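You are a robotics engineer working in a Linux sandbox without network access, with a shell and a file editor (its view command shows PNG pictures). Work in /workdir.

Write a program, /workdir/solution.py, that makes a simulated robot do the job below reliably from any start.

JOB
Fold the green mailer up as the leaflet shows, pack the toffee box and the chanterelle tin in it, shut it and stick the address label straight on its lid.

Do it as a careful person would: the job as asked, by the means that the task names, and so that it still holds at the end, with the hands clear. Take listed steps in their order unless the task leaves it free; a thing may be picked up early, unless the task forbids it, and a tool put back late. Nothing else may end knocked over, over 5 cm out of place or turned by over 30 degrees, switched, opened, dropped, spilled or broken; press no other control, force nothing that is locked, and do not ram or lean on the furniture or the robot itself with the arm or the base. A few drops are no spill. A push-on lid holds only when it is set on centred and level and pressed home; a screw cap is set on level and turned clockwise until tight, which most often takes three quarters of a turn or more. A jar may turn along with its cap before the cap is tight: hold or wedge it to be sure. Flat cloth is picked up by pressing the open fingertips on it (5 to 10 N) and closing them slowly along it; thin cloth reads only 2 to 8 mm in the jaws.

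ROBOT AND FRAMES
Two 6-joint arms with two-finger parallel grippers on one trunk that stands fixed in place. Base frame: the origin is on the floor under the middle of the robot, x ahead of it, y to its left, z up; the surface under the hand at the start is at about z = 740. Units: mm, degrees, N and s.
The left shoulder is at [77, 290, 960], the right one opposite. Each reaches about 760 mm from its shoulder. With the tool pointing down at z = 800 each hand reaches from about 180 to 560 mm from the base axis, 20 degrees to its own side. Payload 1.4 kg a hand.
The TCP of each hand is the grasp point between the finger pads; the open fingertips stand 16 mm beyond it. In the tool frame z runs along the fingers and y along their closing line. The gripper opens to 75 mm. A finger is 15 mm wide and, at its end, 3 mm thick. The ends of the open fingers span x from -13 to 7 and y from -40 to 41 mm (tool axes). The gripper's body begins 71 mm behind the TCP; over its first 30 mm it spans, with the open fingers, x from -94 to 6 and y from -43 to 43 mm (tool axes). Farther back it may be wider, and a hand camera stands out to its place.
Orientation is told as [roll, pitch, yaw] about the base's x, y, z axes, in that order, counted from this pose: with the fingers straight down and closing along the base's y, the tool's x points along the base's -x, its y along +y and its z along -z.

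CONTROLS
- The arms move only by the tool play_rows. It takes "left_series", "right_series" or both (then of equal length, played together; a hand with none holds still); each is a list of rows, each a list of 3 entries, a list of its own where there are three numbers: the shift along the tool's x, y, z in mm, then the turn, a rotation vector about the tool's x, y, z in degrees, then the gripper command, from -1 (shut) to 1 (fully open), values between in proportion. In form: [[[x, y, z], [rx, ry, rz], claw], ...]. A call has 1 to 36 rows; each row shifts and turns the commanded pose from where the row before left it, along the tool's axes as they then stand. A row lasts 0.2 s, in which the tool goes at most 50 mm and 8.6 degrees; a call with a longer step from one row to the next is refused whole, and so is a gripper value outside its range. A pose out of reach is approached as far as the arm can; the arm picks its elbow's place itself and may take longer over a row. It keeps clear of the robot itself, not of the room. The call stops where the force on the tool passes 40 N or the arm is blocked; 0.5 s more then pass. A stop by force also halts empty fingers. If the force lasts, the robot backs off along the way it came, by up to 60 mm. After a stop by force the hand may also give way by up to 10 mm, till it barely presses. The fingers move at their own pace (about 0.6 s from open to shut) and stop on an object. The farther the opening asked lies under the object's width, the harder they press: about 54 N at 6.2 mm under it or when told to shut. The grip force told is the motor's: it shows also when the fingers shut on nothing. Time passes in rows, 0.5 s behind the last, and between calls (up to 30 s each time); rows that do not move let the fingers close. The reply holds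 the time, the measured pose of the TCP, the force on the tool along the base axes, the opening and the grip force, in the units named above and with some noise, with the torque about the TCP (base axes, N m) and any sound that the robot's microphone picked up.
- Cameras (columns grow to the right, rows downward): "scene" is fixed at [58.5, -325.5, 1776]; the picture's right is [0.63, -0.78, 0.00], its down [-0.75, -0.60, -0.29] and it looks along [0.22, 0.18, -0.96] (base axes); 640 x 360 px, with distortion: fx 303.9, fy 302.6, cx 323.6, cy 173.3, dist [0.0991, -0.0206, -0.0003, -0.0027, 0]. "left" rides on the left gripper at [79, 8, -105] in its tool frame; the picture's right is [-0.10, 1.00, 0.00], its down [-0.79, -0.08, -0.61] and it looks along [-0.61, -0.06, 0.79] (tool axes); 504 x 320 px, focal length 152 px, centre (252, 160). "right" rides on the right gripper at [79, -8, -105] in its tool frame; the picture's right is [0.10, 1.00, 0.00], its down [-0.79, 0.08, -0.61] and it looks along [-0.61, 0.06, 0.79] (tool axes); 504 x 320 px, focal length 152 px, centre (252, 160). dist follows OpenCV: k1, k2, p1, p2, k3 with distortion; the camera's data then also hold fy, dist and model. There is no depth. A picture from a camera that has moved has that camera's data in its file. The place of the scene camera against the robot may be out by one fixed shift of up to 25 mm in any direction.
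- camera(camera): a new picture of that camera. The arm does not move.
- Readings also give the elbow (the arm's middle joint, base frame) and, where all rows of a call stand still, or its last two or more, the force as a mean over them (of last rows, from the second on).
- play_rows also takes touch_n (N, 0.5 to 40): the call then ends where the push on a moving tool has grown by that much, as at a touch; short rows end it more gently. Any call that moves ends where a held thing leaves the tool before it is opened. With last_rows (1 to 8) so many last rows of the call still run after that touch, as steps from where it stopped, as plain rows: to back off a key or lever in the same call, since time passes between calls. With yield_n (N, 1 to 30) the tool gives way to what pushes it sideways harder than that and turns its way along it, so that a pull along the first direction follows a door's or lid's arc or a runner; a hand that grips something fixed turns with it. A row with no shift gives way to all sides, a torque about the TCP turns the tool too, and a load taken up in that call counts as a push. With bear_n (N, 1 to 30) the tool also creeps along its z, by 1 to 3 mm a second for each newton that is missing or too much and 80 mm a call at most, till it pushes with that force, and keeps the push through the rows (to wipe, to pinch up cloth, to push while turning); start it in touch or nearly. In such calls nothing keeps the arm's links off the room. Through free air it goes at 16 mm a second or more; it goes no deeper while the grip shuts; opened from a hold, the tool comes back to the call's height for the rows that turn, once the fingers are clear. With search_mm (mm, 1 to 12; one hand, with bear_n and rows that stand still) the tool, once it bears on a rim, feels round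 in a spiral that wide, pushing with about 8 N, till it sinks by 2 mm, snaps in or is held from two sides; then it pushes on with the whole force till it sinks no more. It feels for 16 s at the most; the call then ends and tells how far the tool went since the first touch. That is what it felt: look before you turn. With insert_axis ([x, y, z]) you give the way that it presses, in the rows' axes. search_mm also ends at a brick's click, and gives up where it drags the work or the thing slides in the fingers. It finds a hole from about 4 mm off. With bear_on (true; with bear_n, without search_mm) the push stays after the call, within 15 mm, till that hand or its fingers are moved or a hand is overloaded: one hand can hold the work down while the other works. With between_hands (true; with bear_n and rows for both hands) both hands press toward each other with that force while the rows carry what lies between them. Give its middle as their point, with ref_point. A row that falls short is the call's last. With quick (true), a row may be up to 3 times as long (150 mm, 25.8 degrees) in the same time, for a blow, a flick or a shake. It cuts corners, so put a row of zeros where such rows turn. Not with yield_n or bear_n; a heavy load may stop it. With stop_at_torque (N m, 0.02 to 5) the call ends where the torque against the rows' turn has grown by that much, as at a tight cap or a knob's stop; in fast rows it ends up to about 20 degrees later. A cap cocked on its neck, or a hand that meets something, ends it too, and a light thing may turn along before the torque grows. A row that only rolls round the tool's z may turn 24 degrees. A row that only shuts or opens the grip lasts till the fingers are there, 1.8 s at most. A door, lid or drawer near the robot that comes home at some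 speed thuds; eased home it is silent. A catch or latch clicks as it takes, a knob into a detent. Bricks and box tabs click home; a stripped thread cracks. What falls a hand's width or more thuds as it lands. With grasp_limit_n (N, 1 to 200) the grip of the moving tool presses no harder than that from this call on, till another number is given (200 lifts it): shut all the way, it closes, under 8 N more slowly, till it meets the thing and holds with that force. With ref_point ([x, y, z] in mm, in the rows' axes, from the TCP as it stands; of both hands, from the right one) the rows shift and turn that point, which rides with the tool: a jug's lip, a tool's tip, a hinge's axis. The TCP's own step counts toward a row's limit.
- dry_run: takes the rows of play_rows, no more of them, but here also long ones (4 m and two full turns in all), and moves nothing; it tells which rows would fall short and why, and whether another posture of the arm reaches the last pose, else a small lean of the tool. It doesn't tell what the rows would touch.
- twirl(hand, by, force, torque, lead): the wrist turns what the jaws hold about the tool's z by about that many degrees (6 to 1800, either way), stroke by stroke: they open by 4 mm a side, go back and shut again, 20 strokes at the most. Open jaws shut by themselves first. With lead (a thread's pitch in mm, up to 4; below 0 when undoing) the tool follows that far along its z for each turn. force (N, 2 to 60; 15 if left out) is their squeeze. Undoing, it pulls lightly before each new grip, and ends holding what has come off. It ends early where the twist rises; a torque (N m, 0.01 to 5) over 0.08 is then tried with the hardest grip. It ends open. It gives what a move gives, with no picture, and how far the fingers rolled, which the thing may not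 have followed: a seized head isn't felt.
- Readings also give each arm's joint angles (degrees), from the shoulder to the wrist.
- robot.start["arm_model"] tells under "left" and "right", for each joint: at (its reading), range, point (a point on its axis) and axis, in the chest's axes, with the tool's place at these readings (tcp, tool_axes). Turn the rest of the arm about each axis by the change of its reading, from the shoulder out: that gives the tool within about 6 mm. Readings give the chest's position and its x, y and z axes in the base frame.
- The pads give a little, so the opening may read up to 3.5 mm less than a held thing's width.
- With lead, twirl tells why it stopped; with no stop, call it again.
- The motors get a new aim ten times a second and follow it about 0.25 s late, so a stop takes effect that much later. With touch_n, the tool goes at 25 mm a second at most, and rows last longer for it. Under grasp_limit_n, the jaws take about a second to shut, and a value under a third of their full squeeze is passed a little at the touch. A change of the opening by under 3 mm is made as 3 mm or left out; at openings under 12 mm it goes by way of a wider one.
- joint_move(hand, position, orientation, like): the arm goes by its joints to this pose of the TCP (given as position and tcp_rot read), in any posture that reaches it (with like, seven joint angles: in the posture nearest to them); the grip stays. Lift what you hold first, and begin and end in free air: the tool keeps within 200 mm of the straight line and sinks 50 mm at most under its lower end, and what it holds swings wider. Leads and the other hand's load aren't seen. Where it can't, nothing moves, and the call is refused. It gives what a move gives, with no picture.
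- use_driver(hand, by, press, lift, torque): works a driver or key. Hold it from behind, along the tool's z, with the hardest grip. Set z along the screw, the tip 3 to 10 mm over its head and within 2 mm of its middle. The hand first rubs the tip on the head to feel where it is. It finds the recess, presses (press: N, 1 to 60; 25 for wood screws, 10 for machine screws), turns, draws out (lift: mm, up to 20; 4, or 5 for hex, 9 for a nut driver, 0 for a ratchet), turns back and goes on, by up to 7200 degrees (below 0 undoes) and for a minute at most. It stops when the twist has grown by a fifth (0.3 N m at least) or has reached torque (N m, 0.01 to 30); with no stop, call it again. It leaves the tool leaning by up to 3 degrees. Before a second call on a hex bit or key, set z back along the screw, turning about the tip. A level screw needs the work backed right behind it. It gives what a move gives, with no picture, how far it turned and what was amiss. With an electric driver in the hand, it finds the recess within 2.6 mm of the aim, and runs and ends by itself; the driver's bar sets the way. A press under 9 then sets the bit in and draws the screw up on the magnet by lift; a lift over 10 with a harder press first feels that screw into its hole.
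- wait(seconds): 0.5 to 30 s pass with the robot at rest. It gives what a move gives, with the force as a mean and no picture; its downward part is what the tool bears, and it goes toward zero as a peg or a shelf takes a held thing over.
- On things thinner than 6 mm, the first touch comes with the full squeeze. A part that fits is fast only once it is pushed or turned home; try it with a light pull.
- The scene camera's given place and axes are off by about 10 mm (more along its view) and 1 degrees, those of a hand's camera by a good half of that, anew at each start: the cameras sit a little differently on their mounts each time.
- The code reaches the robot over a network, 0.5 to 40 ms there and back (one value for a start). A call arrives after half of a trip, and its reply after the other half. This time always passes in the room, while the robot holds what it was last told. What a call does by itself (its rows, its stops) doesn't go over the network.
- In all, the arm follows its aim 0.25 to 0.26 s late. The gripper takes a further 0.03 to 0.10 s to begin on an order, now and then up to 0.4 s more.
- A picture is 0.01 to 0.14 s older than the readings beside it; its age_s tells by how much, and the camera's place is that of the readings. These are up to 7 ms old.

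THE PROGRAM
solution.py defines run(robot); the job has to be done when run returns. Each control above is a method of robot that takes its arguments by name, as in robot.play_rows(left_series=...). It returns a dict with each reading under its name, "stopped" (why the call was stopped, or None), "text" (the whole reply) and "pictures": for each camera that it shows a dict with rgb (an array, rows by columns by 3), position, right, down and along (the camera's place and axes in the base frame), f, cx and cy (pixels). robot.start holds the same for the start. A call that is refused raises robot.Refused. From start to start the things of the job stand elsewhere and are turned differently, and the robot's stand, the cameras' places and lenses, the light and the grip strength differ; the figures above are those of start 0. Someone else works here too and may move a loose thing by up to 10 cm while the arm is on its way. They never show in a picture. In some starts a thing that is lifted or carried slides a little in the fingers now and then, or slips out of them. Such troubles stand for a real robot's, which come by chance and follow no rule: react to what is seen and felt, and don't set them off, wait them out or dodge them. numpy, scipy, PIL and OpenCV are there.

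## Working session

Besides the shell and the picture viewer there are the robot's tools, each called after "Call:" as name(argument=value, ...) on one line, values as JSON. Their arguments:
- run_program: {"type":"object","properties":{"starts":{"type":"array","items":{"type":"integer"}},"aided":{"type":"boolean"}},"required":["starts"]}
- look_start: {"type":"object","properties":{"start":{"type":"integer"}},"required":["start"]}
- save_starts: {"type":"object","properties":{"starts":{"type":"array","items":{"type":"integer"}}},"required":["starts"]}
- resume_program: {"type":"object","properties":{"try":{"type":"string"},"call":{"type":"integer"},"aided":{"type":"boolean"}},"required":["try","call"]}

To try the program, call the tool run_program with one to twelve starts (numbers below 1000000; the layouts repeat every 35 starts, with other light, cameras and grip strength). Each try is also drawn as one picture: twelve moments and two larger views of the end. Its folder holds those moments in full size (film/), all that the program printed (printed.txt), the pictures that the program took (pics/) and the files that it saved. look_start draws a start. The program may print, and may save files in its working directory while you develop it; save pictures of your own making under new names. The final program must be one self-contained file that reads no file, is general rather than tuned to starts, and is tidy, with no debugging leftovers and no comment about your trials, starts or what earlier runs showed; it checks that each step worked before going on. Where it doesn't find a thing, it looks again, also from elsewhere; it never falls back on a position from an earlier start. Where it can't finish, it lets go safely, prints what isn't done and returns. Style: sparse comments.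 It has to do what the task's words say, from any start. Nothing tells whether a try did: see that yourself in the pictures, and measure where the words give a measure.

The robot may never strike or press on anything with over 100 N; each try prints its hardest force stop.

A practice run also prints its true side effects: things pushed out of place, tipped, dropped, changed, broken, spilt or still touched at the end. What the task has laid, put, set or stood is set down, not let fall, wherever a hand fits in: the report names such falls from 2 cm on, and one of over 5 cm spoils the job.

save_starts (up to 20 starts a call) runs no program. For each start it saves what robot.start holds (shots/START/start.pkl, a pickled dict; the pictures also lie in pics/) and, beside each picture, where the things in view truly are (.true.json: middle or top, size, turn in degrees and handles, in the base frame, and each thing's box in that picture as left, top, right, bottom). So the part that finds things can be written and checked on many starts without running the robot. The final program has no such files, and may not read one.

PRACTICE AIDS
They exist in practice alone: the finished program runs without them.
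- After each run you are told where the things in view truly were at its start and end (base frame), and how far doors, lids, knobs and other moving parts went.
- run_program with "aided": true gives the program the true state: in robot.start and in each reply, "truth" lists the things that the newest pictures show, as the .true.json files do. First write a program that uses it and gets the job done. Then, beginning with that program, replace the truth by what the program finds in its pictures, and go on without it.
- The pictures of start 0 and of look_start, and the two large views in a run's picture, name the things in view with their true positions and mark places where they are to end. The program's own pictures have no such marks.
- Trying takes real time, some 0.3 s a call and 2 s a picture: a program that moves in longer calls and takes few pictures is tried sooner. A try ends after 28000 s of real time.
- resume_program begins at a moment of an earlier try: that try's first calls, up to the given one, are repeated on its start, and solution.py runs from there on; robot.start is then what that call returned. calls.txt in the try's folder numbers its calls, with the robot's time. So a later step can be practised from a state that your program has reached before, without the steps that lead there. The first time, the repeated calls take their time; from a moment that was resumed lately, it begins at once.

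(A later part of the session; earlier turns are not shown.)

```bash
cd /workdir; sed -n '1,/== 2/p' runs/100_start50/log.txt | cut -c1-420; sed -n '/== 8/,$p' runs/100_start50/log.txt | cut -c1-130|head -12; echo; sed -n '1,/== 2/p' runs/100_start53/log.txt | cut -c1-420;  sed -n '/== 8/,$p' runs/100_start53/log.txt | cut -c1-130|head -24; sed -n '/== 1/,/== 3/p' runs/100_start69/log.txt | cut -c1-130 | head -30
```

```text
== 0 find the mailer, the goods and the label
!! [27] Setback: the flat mailer was not found.
## 0 ok @54 119s [386. 220. 132.]   
{'front wall': array([362.,  55., 110.]), 'back wall': array([362.,  40.,  95.]), 'right ears': array([374.,  85.,  10.]), 'left side': array([362.,  70., -15.]), 'right side': array([398., 160.,   0.]), 'packing': array([398., 160.,   0.]), 'flaps': array([398.,  85.,  10.]), 'shutting': array([386.,  -5.,   0.]), 'nudging': array([350.,  40.,  90.])} label [ 371.4 -263.6   -4.1] {'toffee box': array([579.2, 403.9, 
== 1 make room for folding
 [56] good tof True [580. 403. 119.] err [-20.  14.] 2
 [57] l  off [-10.4  -2.7  -4. ] F [  0.   0. -12.] felt [ 6.  1. 11.] gap 0.0
 [58] l  off [  7.6 -10.2  -4.3] F [  0.   0. -12.] felt [ 5. -2.  9.] gap 0.0
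 [60] good tof True [300. 567. 119.] err [-28.   8.] 2
## 1 ok @60 51s [365. 220. 140.]   
== 2 raise the front wall
== 8 pack the toffee box
 [250] good tof True [303. 563. 121.] err [-25.   4.] 4
 [259] look True [400. 160.   1.] d [ 3. -6.  1.] err [-16.   9.   1.] [(202, 0.75), (70, 0.3)] fr89/89 ba86/89 li-34/-37 tu8/8 lf
 [261] l  off [-3.1  1.7  2.2] F [ 0.  0. -2.] felt [-2.  0.  7.] gap 44.5
 [262] l  off [-4.  2. -1.] F [ 0.  0. -2.] felt [-0.  0.  2.] gap 54.6
## 8 ok @265 50s [416. 151.   0.] fr89 ba89 li-37 tu8 lfe90 lbe90 lo90 lr88 li91 rfe90 rbe90 ro90 rr92 ri87  tof[-4.  0. 12.]-92 c
== 9 pack the chanterelle tin
!! [277] Setback: the chanterelle tin is not to be seen.
 [285] look True [399. 162.   1.] d [-1.  2. -0.] err [-17.  11.   1.] [(306, 0.75), (307, 0.75), (304, 0.75), (304, 0.75)] fr92/8
!! [297] Setback: the chanterelle tin is not to be seen.
 [305] look True [399. 161.   1.] d [ 0. -0.  0.] err [-17.  10.   1.] [(309, 0.77), (308, 0.77)] fr92/89 ba85/89 li-26/-37 tu8/8 
!! [317] Setback: the chanterelle tin is not to be seen.

== 0 find the mailer, the goods and the label
## 0 ok @27 66s [512. 132. 152.]   
{'front wall': array([386., -50.,  90.]), 'back wall': array([386., -50.,  90.]), 'right ears': array([434., 175.,   0.]), 'left side': array([434., 145.,   0.]), 'right side': array([386.,  -5.,   0.]), 'packing': array([386., -20.,  -5.]), 'flaps': array([386., -20.,   0.]), 'shutting': array([386., -20.,   0.]), 'nudging': array([386., -50.,  90.])} label [ 600.6 -202.9   25.6] {'toffee box': array([666.8, 482.4, 
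== 1 make room for folding
 [29] good cha True [515. 431.  10.] err [-16.   5.] 0
 [30] l  off [-5.1 -3.1 -6.8] F [  0.   0. -12.] felt [-9. -2.  3.] gap 0.0
 [31] l  off [ 3.1 -5.3 -6. ] F [  0.   0. -12.] felt [3. 1. 2.] gap 0.0
 [33] good cha True [369. 507.  10.] err [-19.   4.] 0
## 1 ok @33 42s [512. 132. 152.]   
== 2 raise the front wall
== 8 pack the toffee box
 [218] l  off [-2.5 -2.5 -1.4] F [ 0.  0. -6.] felt [ 3. -1.  7.] gap 9.0
 [221] good tof True [666. 486. 131.] err [-19.   5.] 0
 [222] l  off [-17.   -4.2  -8.9] F [  0.   0. -12.] felt [-5. -3. 18.] gap 0.0
 [223] l  off [-2.7 -1.  -9.5] F [  0.   0. -12.] felt [ 6.  2. -2.] gap 0.0
 [233] good tof False [669. 484. 129.] err [-19.   2.] 0
 [235] good tof True [666. 486. 129.] err [-22.   4.] 0
 [236] l  off [-19.5  -4.8 -11.9] F [  0.   0. -12.] felt [-1. -1. 16.] gap 0.0
 [237] l  off [ -2.3  -1.  -10.1] F [  0.   0. -12.] felt [ 5.  2. -1.] gap 0.0
 [245] good tof False [665. 484. 127.] err [-23.   1.] -2
 [247] good tof True [668. 491. 129.] err [-20.   8.] 0
 [248] l  off [-16.5  -2.4  -9.1] F [  0.   0. -12.] felt [-8. -4. 17.] gap 0.0
 [249] l  off [-2.4  0.5 -9.2] F [  0.   0. -12.] felt [ 8.  2. -2.] gap 0.0
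 [257] good tof False [666. 485. 127.] err [-23.   2.] -2
 [259] good tof True [669. 491. 129.] err [-20.   8.] 0
 [260] l  off [-17.1  -2.9  -9.2] F [  0.   0. -12.] felt [-7. -3. 18.] gap 0.0
 [261] l  off [ -2.2  -0.5 -10. ] F [  0.   0. -12.] felt [ 5.  1. -1.] gap 0.0
 [269] good tof False [667. 484. 127.] err [-22.   1.] -2
 [271] good tof True [669. 491. 129.] err [-20.   8.] 0
 [272] l  off [-16.1  -2.2  -8.9] F [  0.   0. -12.] felt [-6. -2. 17.] gap 0.0
 [273] l  off [ -2.1   1.2 -10. ] F [  0.   0. -12.] felt [ 4.  1. -0.] gap 0.0
 [281] good tof False [667. 486. 127.] err [-23.   2.] -2
 [283] good tof True [670. 492. 129.] err [-20.   8.] 0
 [284] l  off [-15.8  -1.8  -8.2] F [  0.   0. -12.] felt [-1. -0. 16.] gap 0.0
== 1 make room for folding
 [29] good cha True [511. 456. 149.] err [-6.  4.] 0
 [30] l  off [-1.7 -2.7 -3.6] F [  0.   0. -12.] felt [ 0. -0.  8.] gap 0.0
 [31] l  off [ 7.9 -8.7 -2.3] F [  0.   0. -12.] felt [ 6. -1. 11.] gap 0.0
 [33] good cha True [382. 567. 150.] err [-9.  3.] 1
 [35] good tof True [667. 316.   9.] err [-5.  9.] 1
 [36] l  off [-15.6  -1.4  -4.9] F [  0.   0. -12.] felt [-6. -1. 17.] gap 0.0
 [37] l  off [16.7 -4.  -2.7] F [  0.   0. -12.] felt [ 6. -2. 11.] gap 0.0
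 [39] good tof False [406. 447.   9.] err [-6.  4.] 1
 [41] good tof True [405. 446.   8.] err [-7.  3.] 0
 [42] l  off [ 1.6 -2.1 -2.8] F [  0.   0. -12.] felt [-3. -1.  8.] gap 0.0
 [43] l  off [22.2 -2.6 -3. ] F [  0.   0. -12.] felt [ 6. -1. 11.] gap 0.0
 [45] good tof True [383. 451.   8.] err [-7.  4.] 0
## 1 ok @45 80s [423. 106.  16.]   
== 2 raise the front wall
 [49] look True [422. 112.  18.] d [1. 3. 1.] err [-1.  6.  2.] [(138, 0.94)] 
 [50] l  off [-2.9 -1.6 -1.8] F [ 0.  0. -8.] felt [ 2. -1.  6.] gap 0.0
 [50] r  off [-0.8 -1.6 -1.4] F [ 0.  0. -8.] felt [6. 0. 8.] gap 0.0
  > 51 ['stopped in row 36 (left hand): the force on the tool passed its limit at 40 N (the readings are from after the stop); the
 [51] l FAILED off [ 88.1 138.4  -2. ] F [-1. -3. -8.] felt [-0. -0.  2.] gap 0.0
 [51] r FAILED off [36.  60.3  0.1] F [-1. -3. -8.] felt [0. 0. 0.] gap 0.0
!! [51] Setback: the blank could not be moved.
 [59] look True [366.  64.  35.] d [-76.  -3. -38.] err [-1.  3.  1.] [(58, 0.19), (308, 0.92)] 
 [63] look True [367.  66.  35.] d [ 1.  3. -0.] err [0. 5. 1.] [(232, 0.94)] 
 [64] l  off [-3.6 -0.7 -4.2] F [ 0.  0. -8.] felt [7. 1. 9.] gap 0.0
 [64] r  off [-2.7 -4.1 -2.6] F [ 0.  0. -8.] felt [ 1. -1. 10.] gap 0.0
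 [66] l  off [15.3  8.7 -3.4] F [-2. -3. -8.] felt [ 4. 10. 17.] gap 0.0
 [66] r  off [-2.5 -9.1 -3.3] F [-2. -3. -8.] felt [ 3. -2. 10.] gap 0.0
 [69] look True [364. -15.  66.] d [-34.  35. -24.] err [1. 3. 1.] [(66, 0.26), (235, 0.8)] 
 [73] look True [364. -12.  65.] d [-0.  2. -1.] err [1. 6. 0.] [(244, 0.91)] 
```

```bash
cd /workdir; wc -l src/*.py; cat src/a_base.py
```

```text
  386 src/a_base.py
  406 src/b_vision.py
  284 src/c_moves.py
  130 src/d_plan.py
  289 src/e_bench.py
  482 src/f_job.py
 1977 total
"""Fold the green mailer, pack it, shut it and stick the address label on its lid."""
from collections import namedtuple
from functools import lru_cache

import cv2
import numpy as np
from scipy.ndimage import map_coordinates
from scipy.spatial import ConvexHull, cKDTree
from scipy.spatial.transform import Rotation

TABLE = 740.0
X, Y, Z = np.eye(3)
POINTING_DOWN = np.diag([-1.0, 1.0, -1.0])
TIP = np.array([1.5, 0.0, 16.0])
OPEN = 75.0
JOINT_STIFFNESS = np.array([400, 360, 300, 14, 14, 11.0])  # N m / rad
TILTS = np.array(sorted(range(-30, 55, 5), key=abs))[:, None]
PLATFORM_FRONT, PLATFORM_BOTTOM, PLATFORM_TOP = 162, 785, 850


class Setback(Exception):
    """Something went wrong; the step may be tried again."""


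# ---------------------------------------------------------------- geometry

def vec(*values):
    return np.array(values, float)


def sin(deg):
    return np.sin(np.radians(deg))


def cos(deg):
    return np.cos(np.radians(deg))


def wrap(deg):
    return (deg + 180) % 360 - 180


def norm(v):
    return np.linalg.norm(v, axis=-1)


def turn(axis, deg=None):
    """Rotation about an axis; without an angle the axis is a rotation vector in degrees."""
    length = norm(axis)
    if length < 1e-9:
        return np.eye(3)
    x, y, z = np.asarray(axis) / length
    cross = np.array([[0, -z, y], [z, 0, -x], [-y, x, 0]])
    deg = length if deg is None else deg
    return np.eye(3) + sin(deg) * cross + (1 - cos(deg)) * cross @ cross


def rotvec(R):
    return Rotation.from_matrix(R).as_rotvec(degrees=True)


def grid(*axes):
    return np.stack(np.meshgrid(*axes, indexing="ij"), -1).reshape(-1, len(axes))


def block(xs, ys, zs):
    return grid(xs, ys, zs).astype(float)


def interpolated(keys, spacing=(15, 15, 6)):
    parts = [np.linspace(a, b, int(np.abs((b - a) / spacing).max()) + 2)[1:] for a, b in zip(keys, keys[1:])]
    return np.vstack([keys[0], *parts])


Pose = namedtuple("Pose", "p R gap force")


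def pose(at, pitch=0, lean=0, yaw=0, gap=0, force=(0, 0, 0), finger=0):
    """A fingertip pose, told for the left hand; the right hand takes its mirror image.

    The tip leads away from the robot by pitch and toward the other hand by lean; yaw swings
    the camera outward. With finger = -1 or 1 the place is that of one finger, not the middle.
    """
    axis = vec(np.tan(np.radians(pitch)), -np.tan(np.radians(lean)), -1)
    tilt = turn(np.cross(-Z, axis), np.degrees(np.arccos(1 / norm(axis))))
    R = tilt @ turn(Z, -yaw) @ POINTING_DOWN
    return Pose(vec(*at) - finger * gap / 2 * R[:, 1], R, gap, vec(*force))


def shifted(p, by, **changes):
    return p._replace(p=p.p + by, **changes)


class Frame:
    def __init__(self, origin, R):
        self.origin, self.R = origin, R

    @classmethod
    def on_table(cls, x, y, heading, height=0):
        return cls(vec(x, y, TABLE + height), turn(Z, heading))

    @property
    def heading(self):
        return np.degrees(np.arctan2(self.R[1, 0], self.R[0, 0]))

    @property
    def place(self):
        return vec(*self.origin[:2], self.heading)

    def world(self, points):
        return np.asarray(points, float) @ self.R.T + self.origin

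    def local(self, points):
        return (np.asarray(points, float) - self.origin) @ self.R

    def sub(self, at=(0, 0, 0), axis=Z, deg=0):
        return Frame(self.world(at), self.R @ turn(axis, deg))

    def put(self, poses, side=1):
        m = vec(1, side, 1)
        return [Pose(self.world(p.p * m), self.R @ (p.R * np.outer(m, m)), p.gap, self.R @ (p.force * m))
                for p in poses]


BASE = Frame.on_table(0, 0, 0)


def camera_frame(picture):
    axes = np.array([picture[name] for name in ("right", "down", "along")]).T
    return Frame(vec(*picture["position"]), Rotation.from_matrix(axes).as_matrix())


def gripper_parts(gap):
    """Corners of the gripper's convex parts, in the tool's axes from the fingertip."""
    outline = [(-3.5, 16, 2.5), (-13, 4, 5), (-30, -15, 10), (-52, -41, 19), (-91, -53, 27)]
    parts = [np.vstack([block([x, 7], [s * gap / 2, s * min(gap / 2 + thick, 62)], [z]) for x, z, thick in pair])
             for s in (1, -1) for pair in (outline[:4], outline[3:])]
    parts += [block([-94, 8], [-48, 48], [-62, -90]), block([-73, -13], [-30, 30], [-90, -200]),
              block([0, 80], [-8, 8], [-110, -124]), block([72, 100], [-22, 22], [-100, -128])]
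    return [part - TIP for part in parts]


@lru_cache(maxsize=None)
def gripper_shape(gap):
    """Points on the gripper, and the faces of each of its parts."""
    parts = gripper_parts(gap)
    points = [(part + np.roll(part, shift, 0)) / 2 for part in parts for shift in (0, 1, 4)]
    return np.vstack(points), [ConvexHull(part).equations for part in parts]


def gripper_points(poses):
    return np.vstack([gripper_shape(round(p.gap))[0] @ p.R.T + p.p for p in poses])


def clearance(p, points):
    """How far the gripper keeps from the points, at least."""
    local = (points - p.p) @ p.R
    local = np.vstack([local[norm(local) < 260], 260 * Z])
    return min((local @ faces[:, :3].T + faces[:, 3]).max(1).min() for faces in gripper_shape(round(p.gap))[1])


# -------------------------------------------------------------------- arms

class Arm:
    """Kinematics of one arm, with the joint and camera offsets found by calibration."""

    def __init__(self, start, name):
        self.name, self.side = name, 1 if name == "left" else -1
        model, chest = start["arm_model"][name], np.array(start["chest position"])
        used = [0, 1, 3, 4, 5, 6]
        points, axes = np.array(model["point"])[used] + chest, np.array(model["axis"])[used]
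        tcp, R = np.array(model["tcp"]) + chest, np.array(model["tool_axes"]).T
        wrist = points[5] + axes[5] * ((points[4] - points[5]) @ axes[5])
        self.base = points[0] * (1, 1, 0)
        self.shoulder = vec(norm((points[1] - self.base)[:2]), 0, points[1][2])
        self.links = norm(np.diff([points[1], points[2], points[3], wrist], axis=0))
        self.hand = (tcp - wrist) @ R + TIP
        self.limits = np.tile([-360.0, 360.0], (6, 1))
        now = self.inverse(tcp + R @ TIP, R)[0]
        sense = np.sign((self.forward(now)[3] * axes).sum(1))[:, None]
        span = np.array(model["range"])[used] - np.array(model["at"])[used, None]
        self.limits = np.sort(now[:, None] + sense * span)
        self.offsets, self.mount, self.stand = np.zeros(6), np.zeros(6), Frame(np.zeros(3), np.eye(3))
        self.table = None  # the table's colour in this arm's camera
        self.read(start)
        self.command, self.goal = self.reading, self.now
        tip, R = self.reading
        camera = camera_frame(start["pictures"][name])
        self.seat = Frame((camera.origin - tip) @ R, R.T @ camera.R)

    def forward(self, q):
        """Fingertip, tool axes, joint places and joint axes at these angles."""
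        swing = turn(Z, q[0])
        places = [self.base, self.base + swing @ self.shoulder]
        for length, slope in zip(self.links, np.cumsum(q[1:4])):
            places.append(places[-1] + swing @ vec(sin(slope), 0, cos(slope)) * length)
        wrist = swing @ turn(Y, slope)
        R = wrist @ turn(X, q[4]) @ turn(Z, q[5])
        axes = [Z] + [swing[:, 1]] * 3 + [wrist[:, 0], R[:, 2]]
        return places[-1] + R @ self.hand, R, np.array(places + places[-1:]), np.array(axes)

    def inverse(self, p, R):
        """Joint angles and their least distance from a limit; takes stacks of poses too."""
        w = p - R @ self.hand - self.base
        swing = np.arctan2(w[..., 1], w[..., 0])
        c, s = np.cos(swing)[..., None], np.sin(swing)[..., None]
        ahead, across = c * R[..., 0, :] + s * R[..., 1, :], c * R[..., 1, :] - s * R[..., 0, :]
        slope = np.arctan2(ahead[..., 2], R[..., 2, 2]) % (2 * np.pi)
        a, b, last = self.links
        r = norm(w[..., :2]) - self.shoulder[0] - last * np.sin(slope)
        z = w[..., 2] - self.shoulder[2] - last * np.cos(slope)
        bend = np.arccos(np.clip((r * r + z * z - a * a - b * b) / (2 * a * b), -1, 1))
        upper = np.arctan2(r, z) - np.arctan2(b * np.sin(bend), a + b * np.cos(bend))
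        q = np.degrees(np.stack([swing, upper, bend, slope - upper - bend, -np.arcsin(across[..., 2].clip(-1, 1)),
                                 np.arctan2(across[..., 0], across[..., 1])], -1))
        margin = np.minimum(q - self.limits[:, 0], self.limits[:, 1] - q).min(-1)
        return q, np.minimum(margin, (a + b - np.hypot(r, z)) / 2)

    def solve(self, p, R):
        """Motor angles that truly bring the fingertip to this pose, and their margin."""
        q, margin = self.inverse(self.stand.local(p), self.stand.R.T @ R)
        q = q - self.offsets
        return q, np.minimum(margin, np.minimum(q - self.limits[:, 0], self.limits[:, 1] - q).min(-1))

    def margin(self, poses):
        return self.solve(np.array([p.p for p in poses]), np.array([p.R for p in poses]))[1].min()

    def aim(self, goal):
        """Motor angles for a pose, wound up so that the soft joints push with its force."""
        q = self.solve(goal.p, goal.R)[0]
        tip, _, places, axes = self.forward(q)
        return q + np.degrees(np.cross(axes, (tip - places) / 1000) @ goal.force / JOINT_STIFFNESS)

    def give(self, goal, way):
        """By how many millimetres a newton more winds the joints up along a way."""
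        tips = [self.forward(self.aim(goal._replace(force=force)))[0] for force in (way, 0 * way)]
        return (tips[0] - tips[1]) @ way

    def true_pose(self, q):
        tip, R = self.forward(q + self.offsets)[:2]
        return Pose(self.stand.world(tip), self.stand.R @ R, self.gap, np.zeros(3))

    @property
    def now(self):
        return self.true_pose(self.joints)

    def read(self, reply):
        R = Rotation.from_euler("xyz", reply[self.name + "_tcp_rot"], degrees=True).as_matrix() @ POINTING_DOWN
        self.reading = np.array(reply[self.name + "_position"]) + R @ TIP, R
        self.joints = self.inverse(*self.reading)[0]
        self.gap = reply[self.name + "_finger_gap"]

    def eased(self, poses):
        """The poses, tilted as little as brings them well within reach."""
        out = np.mean([p.p for p in poses], 0) - self.base
        tilts = Rotation.from_rotvec(TILTS * np.cross(out, Z) / norm(out[:2]), degrees=True).as_matrix()
        margins = self.solve(np.array([p.p for p in poses]), tilts[:, None] @ np.array([p.R for p in poses]))[1]
        return [p._replace(R=tilts[np.minimum(margins.min(1), 10).argmax()] @ p.R) for p in poses]

    def sweep(self, poses):
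        """The poses that the hand passes on its way, joint by joint, through these."""
        angles, gap = [self.solve(p.p, p.R)[0] for p in poses], max(p.gap for p in poses)
        return [self.true_pose(q)._replace(gap=gap) for q in interpolated(angles, (2.5, 2.5, 3, 6, 6, 8))]

    def hull(self):
        """Convex parts of the gripper and the arm where they are now."""
        p = self.now
        joints = self.stand.world(self.forward(self.joints + self.offsets)[2][1:5])
        cube = block([-42, 42], [-42, 42], [-42, 42])
        return ([part @ p.R.T + p.p for part in gripper_parts(self.gap)]
                + [np.vstack([a + cube, b + cube]) for a, b in zip(joints, joints[1:])])


class Hands:
    """Plays fingertip poses on both arms and keeps track of what they were last told."""

    def __init__(self, robot):
        self.robot = robot
        self.left, self.right = self.arms = [Arm(robot.start, name) for name in ("left", "right")]
        self.heard = ""

    def update(self, reply):
        for arm in self.arms:
            arm.read(reply)
        self.heard += "".join(line for line in reply.get("text", "").splitlines() if line.startswith("heard"))
        return reply

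    def other(self, arm):
        return self.right if arm is self.left else self.left

    def wait(self, seconds):
        self.update(self.robot.wait(seconds=seconds))

    def go(self, arm, poses, step=15, **options):
        return self.play({arm: self.straight(arm, poses, step)}, **options)

    def go_both(self, paths, step=15):
        return self.play({arm: self.straight(arm, poses, step) for arm, poses in paths.items()})

    def travel(self, paths):
        """Moves through free air, joint by joint, so that the way is always within reach."""
        return self.play({arm: self.by_joints(arm, poses) for arm, poses in paths.items()})

    def grip(self, arm, gap, **options):
        return self.go(arm, [arm.goal._replace(gap=gap)], **options)

    def drive(self, arm, poses, step, most, holder=None):
        """Follows poses against a resistance, aiming beyond each by what the fingertip stayed behind before.

        With a holder, the poses go along with that hand as it gives way.
        """
        lead, first = np.zeros(3), holder and holder.now
        for p in poses:
            if holder:
                spin = holder.now.R @ first.R.T
                p, = Frame(holder.now.p - spin @ first.p, spin).put([p])
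            if not self.go(arm, [shifted(p, lead * p.force.any())], step):
                return False
            lead += 0.7 * (p.p - arm.now.p)
            lead *= min(1, most * arm.give(p, lead / norm(lead)) / norm(lead))
        return True

    @staticmethod
    def between(start, end, step):
        spin = rotvec(start[1].T @ end[1])
        n = int(max(norm(end[0] - start[0]) / step, norm(spin) / 8)) + 1
        return [(start[0] + (end[0] - start[0]) * t, start[1] @ turn(spin * t)) for t in np.arange(1, n + 1) / n]

    def straight(self, arm, poses, step):
        path, last = [], arm.command
        for arm.goal in poses:
            end = arm.forward(arm.aim(arm.goal))[:2]
            path += [(*p, arm.goal.gap) for p in self.between(last, end, step)]
            last = end
        return path

    def by_joints(self, arm, poses):
        path, last = [], arm.command
        for arm.goal in poses:
            q0, q1 = arm.inverse(*last)[0], arm.aim(arm.goal)
            n = int(np.abs((q1 - q0) * (1.5, 1.5, 1.5, 1, 1, 1)).max() / 7) + 1
            for q in np.linspace(q0, q1, n + 1)[1:]:
                path += [(*p, arm.goal.gap) for p in self.between(last, arm.forward(q)[:2], 46)]
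                last = path[-1][:2]
        return path

    @staticmethod
    def rows(arm, path):
        rows, (p0, R0) = [], arm.command
        for p, R, gap in path:
            shift = ((p - R @ TIP) - (p0 - R0 @ TIP)) @ R0
            rows.append([shift.tolist(), rotvec(R0.T @ R).tolist(), float(np.clip(gap / OPEN * 2 - 1, -1, 1))])
            p0, R0 = p, R
        return rows

    def play(self, paths, **options):
        """Plays the paths together; False if a hand was stopped for good or fell short."""
        for _ in range(4):
            n = max(map(len, paths.values()))
            paths = {arm: path + path[-1:] * (n - len(path)) for arm, path in paths.items()}
            for first in range(0, n, 36):
                part = {arm: path[first:first + 36] for arm, path in paths.items()}
                series = {arm.name + "_series": self.rows(arm, path) for arm, path in part.items()}
                reply = self.update(self.robot.play_rows(**series, **options))
                for arm, path in part.items():
                    arm.command = path[-1][:2]
                short = "short by" in reply["text"]
                if reply["stopped"] or short:
                    break
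            else:
                return True
            # After a stop the robot counts further rows from where the hands are.
            for arm in self.arms if reply["stopped"] else part:
                arm.command = arm.reading
            if short or "left the tool" not in reply["stopped"]:
                return False
            done = first + np.argmin(sum(norm([p[0] - arm.reading[0] for p in path]) for arm, path in part.items()))
            paths = {arm: self.between_rows(arm, path[done:]) for arm, path in paths.items()}
            for arm in set(self.arms) - set(paths):
                paths[arm] = self.straight(arm, [arm.goal], 15)
        return False

    def between_rows(self, arm, path):
        return [(*p, path[0][2]) for p in self.between(arm.command, path[0], 15)] + path[1:]
```

```bash
cd /workdir; cat src/b_vision.py
```

```text
# -------------------------------------------------------------- the mailer
# Its frame: origin under the middle of the floor, x toward the lid, y to the left.

HALF_DEPTH, HALF_WIDTH, WALL, RIDGE = 56.5, 93, 61, 89.5
LID_DEPTH, LID_HALF_WIDTH, LID_HEIGHT = 110.5, 82.5, 64
TUCK_HINGE, TUCK = 228, 52


def mailer_panels():
    """name: (parent, point on the hinge, hinge axis, outline in the flat blank)"""
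    def both(half):
        return half + [(x, -y) for x, y in half[::-1]]

    panels = {
        "floor": (None, None, None, both([(-56.5, 93), (56.5, 93)])),
        "front": ("floor", (-56.5, 0), Y, both([(-117.5, 90), (-56.5, 90)])),
        "back": ("floor", (56.5, 0), -Y, both([(56.5, 90), (117.5, 90)])),
        "lid": ("back", (117.5, 0), -Y, both([(117.5, 82.5), (228, 82.5)])),
        "tuck": ("lid", (228, 0), -Y, both([(228, 78), (262, 78), (271, 75.5), (277.5, 69), (280, 60)])),
    }
    ear = [(59, 90), (59, 140.5), (99.5, 140.5), (114.5, 115.5), (114.5, 90)]
    wing = [(119.5, 82.5), (122.5, 96), (129.5, 108), (144, 122.5), (163, 133), (201.5, 133), (218.5, 82.5)]
    for hand, s in (("left ", 1), ("right ", -1)):
        for name, parent, hinge, outline in (
                ("front ear", "front", 90, [(-x, y) for x, y in ear]),
                ("back ear", "back", 90, ear),
                ("wing", "lid", 82.5, wing),
                ("outer", "floor", 93, [(-57, 93), (57, 93), (57, 154), (-57, 154)]),
                ("ridge", hand + "outer", 154, [(-53.5, 154), (53.5, 154), (53.5, 161), (-53.5, 161)]),
                ("inner", hand + "ridge", 161, [(-53.5, 161), (53.5, 161), (51.5, 220.5), (-51.5, 220.5)])):
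            panels[hand + name] = (parent, (0, s * hinge), s * X, [(x, s * y) for x, y in outline])
    return panels


PANELS = mailer_panels()


def lifted(points, z):
    return np.c_[points, np.broadcast_to(z, len(points))].astype(float)


def border(outline, spacing=6):
    """Points along an outline, and its direction at each."""
    corners = np.array(outline, float)
    points, directions = [], []
    for a, b in zip(corners, np.roll(corners, -1, 0)):
        n = max(1, int(norm(b - a) / spacing))
        points.append(a + (b - a) * ((np.arange(n) + 0.5) / n)[:, None])
        directions.append(np.tile((b - a) / norm(b - a), (n, 1)))
    return np.vstack(points), np.vstack(directions)


def interior(outline, spacing=24):
    corners = np.array(outline, np.float32)
    points = grid(*[np.linspace(a + 3, b - 3, int((b - a) / spacing) + 1) for a, b in zip(corners.min(0), corners.max(0))])
    return points[[cv2.pointPolygonTest(corners, tuple(map(float, p)), False) > 0 for p in points]]


BORDERS = {name: border(panel[3]) for name, panel in PANELS.items()}
INTERIORS = {name: interior(panel[3]) for name, panel in PANELS.items()}
SLABS = {name: np.vstack([lifted(panel[3], z) for z in (-1.5, 1.5)]) for name, panel in PANELS.items()}


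def panel_frames(frame, folds):
    frames = {"floor": frame.sub((0, 0, 1.5))}
    for name, (parent, hinge, axis, _) in list(PANELS.items())[1:]:
        frames[name] = frames[parent]
        if folds.get(name):
            R, point = turn(axis, folds[name]), vec(*hinge, 0)
            frames[name] = Frame(frames[parent].world(point - R @ point), frames[parent].R @ R)
    return frames


def card_points(frame, folds, rim=True):
    return np.vstack([f.world(lifted(BORDERS[name][0][::2] if rim else INTERIORS[name], 0))
                      for name, f in panel_frames(frame, folds).items()])


# ------------------------------------------------------------------ vision

class View:
    """A picture from a hand's camera."""

    def __init__(self, hands, arm):
        picture = hands.robot.camera(camera=arm.name)["pictures"][arm.name]
        told = camera_frame(picture)
        R = told.R @ arm.seat.R.T
        self.arm, self.joints = arm, arm.inverse(told.origin - R @ arm.seat.origin, R)[0]
        self.focal, self.centre = picture["f"], vec(picture["cx"], picture["cy"]) - 0.5
        self.rgb = cv2.GaussianBlur(picture["rgb"].astype(np.float32), (0, 0), 0.7)
        self.red = self.rgb[..., 0]
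        self.size = vec(*self.red.shape[::-1])
        self.locate()
        self.hidden = cv2.dilate(self.paint(arm.hull()[:6] + hands.other(arm).hull()), np.ones((5, 5), np.uint8)) > 0
        # Colours are told against the table's, which takes out the light and the camera's cast.
        seen = self.rgb[~self.hidden & (self.paint([block([200, 620], [-450, 450], [TABLE])]) > 0)]
        if arm.table is not None:
            ratio = np.log((seen + 6) / (arm.table + 6))
            seen = seen[(np.ptp(ratio, axis=1) < 0.1) & (ratio[:, 0] > -0.5)]
        self.table = np.median(seen[seen[:, 0] >= np.percentile(seen[:, 0], 70)], axis=0) if len(seen) > 500 else arm.table
        arm.table = self.table if arm.table is None else arm.table
        self.log = np.log((self.rgb + 6) / (self.table + 6))
        self.green = self.log[..., 1] - self.log[..., 0]
        self.card = np.where(self.green > 0.33, 1.0, np.where(self.red > 0.35 * self.table[0], -1.0, 0.0))
        self.card[self.hidden & (self.card < 0)] = 0

    def locate(self):
        hand = self.arm.true_pose(self.joints)
        seat, mount = self.arm.seat, self.arm.mount
        self.in_hand = Frame(seat.origin + mount[:3], turn(mount[3:]) @ seat.R)
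        self.camera = Frame(hand.p + hand.R @ self.in_hand.origin, hand.R @ self.in_hand.R)

    def pixels(self, points, camera=None):
        q = (camera or self.camera).local(points)
        return q[..., :2] / np.maximum(q[..., 2:], 10) * self.focal + self.centre

    def on_plane(self, pixels, height):
        rays = lifted((pixels - self.centre) / self.focal, 1) @ self.camera.R.T
        return self.camera.origin + rays * (TABLE + height - self.camera.origin[2]) / np.minimum(rays[:, 2:], -0.05)

    @staticmethod
    def sample(image, pixels, order=1):
        return map_coordinates(image, [pixels[..., 1], pixels[..., 0]], order=order, cval=0)

    def paint(self, parts, scale=1):
        """Mask of convex parts, each given by its corners."""
        mask = np.zeros((self.size[::-1] * scale).astype(int), np.uint8)
        for part in parts:
            if self.camera.local(part)[:, 2].max() > 20:
                corners = np.clip((self.pixels(part) + 0.5) * scale - 0.5, -9000, 9000) * 16
                cv2.fillConvexPoly(mask, cv2.convexHull(corners.astype(np.int32)), 1, shift=4)
        return mask

    def overlap(self, frame, folds):
        mask = self.paint([f.world(SLABS[name]) for name, f in panel_frames(frame, folds).items()])
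        return self.card[mask > 0].sum()

    def silhouette(self, frames):
        """Points of the card's rim that stand against the background, with their normals in the picture."""
        mask = self.paint([f.world(SLABS[name]) for name, f in frames.items()], 2)
        points, normals = {}, [np.zeros((0, 2))]
        for name, (along, direction) in BORDERS.items():
            under, over, onward = (self.pixels(frames[name].world(lifted(p, z)))
                                   for p, z in ((along, -1.5), (along, 1.5), (along + direction, 1.5)))
            n = (onward - over)[:, ::-1] * (1, -1) / (norm(onward - over)[:, None] + 1e-9)
            n *= np.sign(((over - over.mean(0)) * n).sum(1))[:, None]
            upper = ((over - under) * n).sum(1) > 0
            q = np.where(upper[:, None], over, under)
            good = (q > 3).all(1) & (q < self.size - 4).all(1) & (self.sample(self.hidden, q, 0) == 0)
            for distance in (-2.5, 1.2, 2.5, 4):
                good &= (self.sample(mask, (q + n * distance + 0.25) * 2) > 0) == (distance < 0)
            if good.any():
                points[name] = lifted(along, np.where(upper, 1.5, -1.5))[good]
                normals.append(n[good])
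        return points, np.vstack(normals)

    def agrees(self, frames):
        """For each point of the card's rim, whether there is green inside it and none outside."""
        points, normals = self.silhouette(frames)
        q = self.pixels(np.vstack([np.zeros((0, 3))] + [frames[name].world(p) for name, p in points.items()]))
        return (self.sample(self.green, q - 3 * normals) > 0.33) & (self.sample(self.green, q + 3 * normals) < 0.33)

    def whiteness(self, label):
        """The share of a label's place that is white, as far as it is in sight."""
        q = self.pixels(label.world(block(np.arange(-25, 50, 5), np.arange(-30, 31, 5), [0])))
        white = self.sample(self.red, q)[self.sample(~self.hidden, q, 0) > 0] > 0.55 * self.table[0]
        return white.sum() / max(len(white), 1)

    def edges(self, q, normals, reach, label=False):
        """How far along its normal the edge lies from each point, and whether one is there."""
        t = np.arange(-reach - 3, reach + 3.01, 0.5)
        line = q[:, None] + normals[:, None] * t[None, :, None]
        red = self.sample(self.red, line) / self.table[0]
        if label:
            inside, red = red[:, 2:-10] > 0.55, -red
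        else:
            green = self.sample(self.green, line)
            inside = (green[:, 1:-11] > 0.33) & (green[:, 11:-1] < 0.3) & (red[:, 11:-1] > 0.42)
        rise, t = (red[:, 8:-4] - red[:, 4:-8]) * inside, t[6:-6]
        best = (np.minimum(rise, 0.33) * np.exp(-0.5 * (t / reach) ** 2) + rise * 0.02).argmax(1)
        weight = np.maximum(red[:, 7:-5] - red[:, 5:-7], 0) ** 2 * (np.abs(t - t[best][:, None]) <= 2)
        return (weight * t).sum(1) / (weight.sum(1) + 1e-9), rise[np.arange(len(q)), best] > 0.11


def fit_edges(match, start, spread, reaches):
    """Robust fit of a model to edges. match(x, reach) gives a projection function and the edges it met."""
    x, spread = np.array(start, float), np.array(spread, float)
    for reach in reaches:
        project, distance, found = match(x, reach)
        if found.sum() < 8:
            return x, 0, 0
        here = project(x)
        J = np.array([(project(x + step) - here) / 0.05 for step in np.eye(len(x)) * 0.05]).T
        change = np.zeros(len(x))
        for i in range(8):
            error = distance - J @ change
            weight = found / (1 + (error / max(0.6, reach * 0.7 ** (i + 1))) ** 2)
            change = np.linalg.solve(J.T @ (J * weight[:, None]) + np.diag(4 / spread ** 2),
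                                     J.T @ (weight * distance) - 4 * (x - start) / spread ** 2)
        x += change
    close = (found > 0) & (np.abs(error) < 1.5)
    return x, close.sum(), close.mean()


def card_matcher(views, state):
    """For fit_edges; state(x) gives the frames of the mailer's panels."""
    def match(x, reach):
        frames = state(x)
        rims = [(view, *view.silhouette(frames)) for view in views]
        rims = [rim for rim in rims if rim[1]]

        def pixels(x):
            frames = state(x)
            return [view.pixels(np.vstack([frames[name].world(p) for name, p in points.items()]))
                    for view, points, _ in rims]

        def project(x):
            return np.concatenate([(q * rim[2]).sum(1) for q, rim in zip(pixels(x), rims)])

        met = [view.edges(q, normals, reach) for q, (view, _, normals) in zip(pixels(x), rims)]
        distance, found = np.hstack(met) if met else np.zeros((2, 0))
        return project, distance + 0.3, found
    return match


def search(maps, points, weights, xs, ys, headings):
    """The place, out of those given, where a pattern of weighted points best fits the views' maps."""
    places, best = lifted(grid(xs, ys), 0), (-np.inf, None)
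    for heading in headings:
        placed = points @ turn(Z, heading).T + places[:, None]
        score = sum(view.sample(image, view.pixels(placed), 0) @ weights for view, image in maps)
        best = max(best, (score.max(), (*places[score.argmax(), :2], heading)))
    return np.array(best[1], float)


def search_near(maps, points, weights, near, shift, spin, steps):
    offsets = np.linspace(-1, 1, steps)
    return search(maps, points, weights, near[0] + shift * offsets, near[1] + shift * offsets,
                  near[2] + spin * offsets[::2])


def find_card(views, folds, near=None):
    points = card_points(BASE, folds, rim=False)
    pattern = [(view, view.card) for view in views], points, np.ones(len(points))
    if near is None:
        near = search(*pattern, np.arange(240, 700, 20), np.arange(-300, 400, 20), range(-180, 180, 10))
    else:
        near = search_near(*pattern, near, 120, 40, 21)
    return search_near(*pattern, near, 20, 8, 13)


def fit_card(views, place, folds):
    """Place and fold angles from the edges, with the number and share of rim points that agree."""
    names = [name for name in folds if name.split()[-1] not in ("ridge", "inner")]

    def angles(x):
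        return {**folds, **dict(zip(names, x[3:]))}

    match = card_matcher(views, lambda x: panel_frames(Frame.on_table(*x[:3]), angles(x)))
    x, count, _ = fit_edges(match, [*place, *(folds[name] for name in names)],
                            [12, 12, 5] + [7] * len(names), (12, 9, 6, 4, 3, 2))
    agree = np.concatenate([view.agrees(panel_frames(Frame.on_table(*x[:3]), angles(x))) for view in views])
    return x[:3], angles(x), count, agree.sum() / max(len(agree), 1)


def scan_fold(views, frame, folds, name, angles):
    """The angle of one fold that best covers the green; the expected one where the views cannot tell."""
    def score(angle):
        cover = sum(view.overlap(frame, {**folds, name: angle}) for view in views)
        return cover - 1.5 * min(abs(angle - folds[name]), 40)
    return max([folds[name], *angles], key=score)


GOODS = {"toffee box": (110, 45, 18), "chanterelle tin": (90, 52, 18)}


def coloured(view, name):
    red, green, blue = np.moveaxis(view.log, -1, 0)
    if name == "toffee box":
        return (red - green > 0.35) & (red - blue > 0.2) & (green - blue < 0.3) & (red > -1.5)
    return (green - blue > 0.24) & (red - green > -0.03) & (red - green < 0.55) & (red > -0.9)


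def find_good(views, name):
    """Its footprint is where the coloured outline, cast on its top and on the table, overlaps."""
    length, width, height = GOODS[name]
    best = (28, None)
    for view in views:
        mask = cv2.morphologyEx(coloured(view, name).astype(np.uint8), cv2.MORPH_CLOSE, np.ones((5, 5)))
        for contour in cv2.findContours(mask, cv2.RETR_EXTERNAL, cv2.CHAIN_APPROX_NONE)[0]:
            rim = contour[:, 0].astype(float)
            if len(rim) < 30 or (rim < 1).any() or (rim > view.size - 2).any():
                continue
            hull = cv2.convexHull(contour)[:, 0].astype(float)
            area, shape = cv2.intersectConvexConvex(*(view.on_plane(hull, z)[:, :2].astype(np.float32) for z in (0, height)))
            if area < 0.6 * length * width:
                continue
            (x, y), (a, b), angle = cv2.minAreaRect(shape)
            error = abs(max(a, b) - length) + abs(min(a, b) - width) + norm(view.camera.origin - (x, y, TABLE)) / 40
            error += 5 * view.sample(view.hidden, rim, 0).any()
            if error < best[0] and 170 < x < 800 and -350 < y < 750:
                best = error, Frame.on_table(x, y, angle + 90 * (b > a))
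    return best[1]


LABEL_LENGTH, LABEL_WIDTH, TAB, FEEDER_HEIGHT = 114, 76, 24, 75


def label_rim(inset):
    x, y = LABEL_LENGTH / 2 - inset, LABEL_WIDTH / 2 - inset
    return border([(-x, -y), (x, -y), (x, y), (-x, y)], 5)


def fit_label(views, frame_of, start, spread, beyond):
    """Fits the label's bright outline, from beyond on toward its far end, against a darker ground."""
    points, along = (a[label_rim(0)[0][:, 0] > beyond] for a in label_rim(0))
    points, outward = lifted(points, 0), lifted(along[:, ::-1] * (1, -1), 0)

    def match(x, reach):
        def pixels(x, p=points):
            return np.array([view.pixels(frame_of(x).world(p)) for view in views])
        q = pixels(x)
        run = pixels(x, points + lifted(along, 0)) - q
        n = run[..., ::-1] * (1, -1) / norm(run)[..., None]
        n *= np.sign(((pixels(x, points + outward) - q) * n).sum(-1))[..., None]
        seen = np.array([(view.sample(~view.hidden, p, 0) > 0) for view, p in zip(views, q)])
        distance, found = np.hstack([view.edges(p[s], m[s], reach, True) for view, p, m, s in zip(views, q, n, seen)])
        return lambda x: (pixels(x) * n).sum(-1)[seen], distance, found
    return fit_edges(match, start, spread, (5, 4, 3, 2, 2))


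def find_label(views):
    """The label's frame on the feeder, x pointing away from the tab; None if it is not seen."""
    inner, outer = label_rim(9)[0][::2], label_rim(-9)[0][::2]
    outer = outer[outer[:, 0] > -25]
    pattern = ([(view, np.where(view.hidden, 0, np.clip(view.red / view.table[0] * 5 - 3, -1, 1))) for view in views],
               lifted(np.vstack([inner, outer]), TABLE + FEEDER_HEIGHT),
               np.r_[np.full(len(inner), 1 / len(inner)), np.full(len(outer), -1 / len(outer))])
    near = search(*pattern, np.arange(190, 720, 9), np.arange(-600, -80, 9), range(-70, 71, 10))
    near = search_near(*pattern, near, 12, 9, 13)
    place, count, share = fit_label(views, lambda x: Frame.on_table(*x, FEEDER_HEIGHT), near, (8, 8, 5), -28)
    return Frame.on_table(*place, FEEDER_HEIGHT) if count > 30 and share > 0.7 else None


def table_edges(views):
    """The near and left edges (normal, offset) of what has the table's colour in most sightings."""
    xs, ys = np.arange(120, 560, 12), np.arange(-500, 800, 12)
    spots = lifted(grid(xs, ys), TABLE)
    votes = np.zeros((2, len(spots)))
    for view in views:
        level = view.log.mean(2)
        plain = (np.abs(view.log - level[..., None]).max(2) < 0.09) & (level > -0.3)
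        q = view.pixels(spots)
        seen = (view.sample(~view.hidden, q, 0) > 0) & (norm(spots - view.camera.origin) < 600)
        votes += [seen * view.sample(plain, q, 0), seen]
    bare = (votes[0] > 0.7 * votes[1] + 0.5).reshape(len(xs), -1).astype(np.uint8)
    bare = cv2.morphologyEx(bare, cv2.MORPH_OPEN, np.ones((3, 3)))
    lines = ConvexHull(spots[bare.ravel() > 0, :2]).equations
    return lines[(lines[:, 0] < -0.9) | (lines[:, 1] > 0.9)]


def fingertips(views):
    """Pixels of both open fingertips: what stays dark in all of one hand's pictures."""
    light = np.max([view.rgb.max(2) / view.table.max() for view in views], axis=0)
    tips = []
    for x, y in np.round(views[0].pixels(FINGER_CORNERS, views[0].in_hand)).astype(int):
        patch = cv2.resize(light[y - 22:y + 26, x - 20:x + 20], None, fx=4, fy=4, interpolation=cv2.INTER_CUBIC)
        dark = patch < (np.percentile(patch, 5) + np.percentile(patch, 70)) / 2
        labels = cv2.connectedComponents(dark.astype(np.uint8))[1]
        rows, columns = np.nonzero(labels == np.bincount(labels[dark]).argmax())
        apex = vec(columns[rows < rows.min() + 4].mean(), rows.min())
        tips.append((apex + 0.5) / 4 - 0.5 + (x - 20, y - 22))
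    return np.array(tips)


FINGER_CORNERS = np.array([[4.5, -39.8, 0], [4.5, 39.8, 0]])


def calibrate(arms, views, place):
    """Fits joint offsets, camera mounts and the robot's stance to pictures of the flat blank."""
    own = [[view for view in views if view.arm is arm] for arm in arms]
    tips = np.concatenate([fingertips(group).ravel() for group in own])

    def state(x):
        for arm, errors in zip(arms, x[6:].reshape(2, 12)):
            arm.offsets, arm.mount = errors[:6], errors[6:]
            arm.stand = Frame(vec(0, 0, TABLE + x[3]) - turn(vec(*x[4:6], 0)) @ (Z * TABLE), turn(vec(*x[4:6], 0)))
        for view in views:
            view.locate()
        return panel_frames(Frame.on_table(*x[:3]), {})

    def tip_pixels():
        return np.concatenate([g[0].pixels(FINGER_CORNERS, g[0].in_hand).ravel() for g in own])

    def match(x, reach):
        project, distance, found = card_matcher(views, state)(x, reach)
        return (lambda x: np.r_[project(x), tip_pixels()],
                np.r_[distance, tips - tip_pixels()], np.r_[found, np.full(len(tips), 30)])

    start = np.r_[place, 4, 0, 1, np.zeros(24)]
    spread = [30, 30, 8, 4, 0.4, 0.7] + [1.5, 1, 1, 3, 2, 3, 5, 5, 5, 0.5, 0.5, 0.5] * 2
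    x, _, share = fit_edges(match, start, spread, (28, 22, 16, 12, 8, 5, 3, 2, 2))
    state(x)
    return x[:3], share
```

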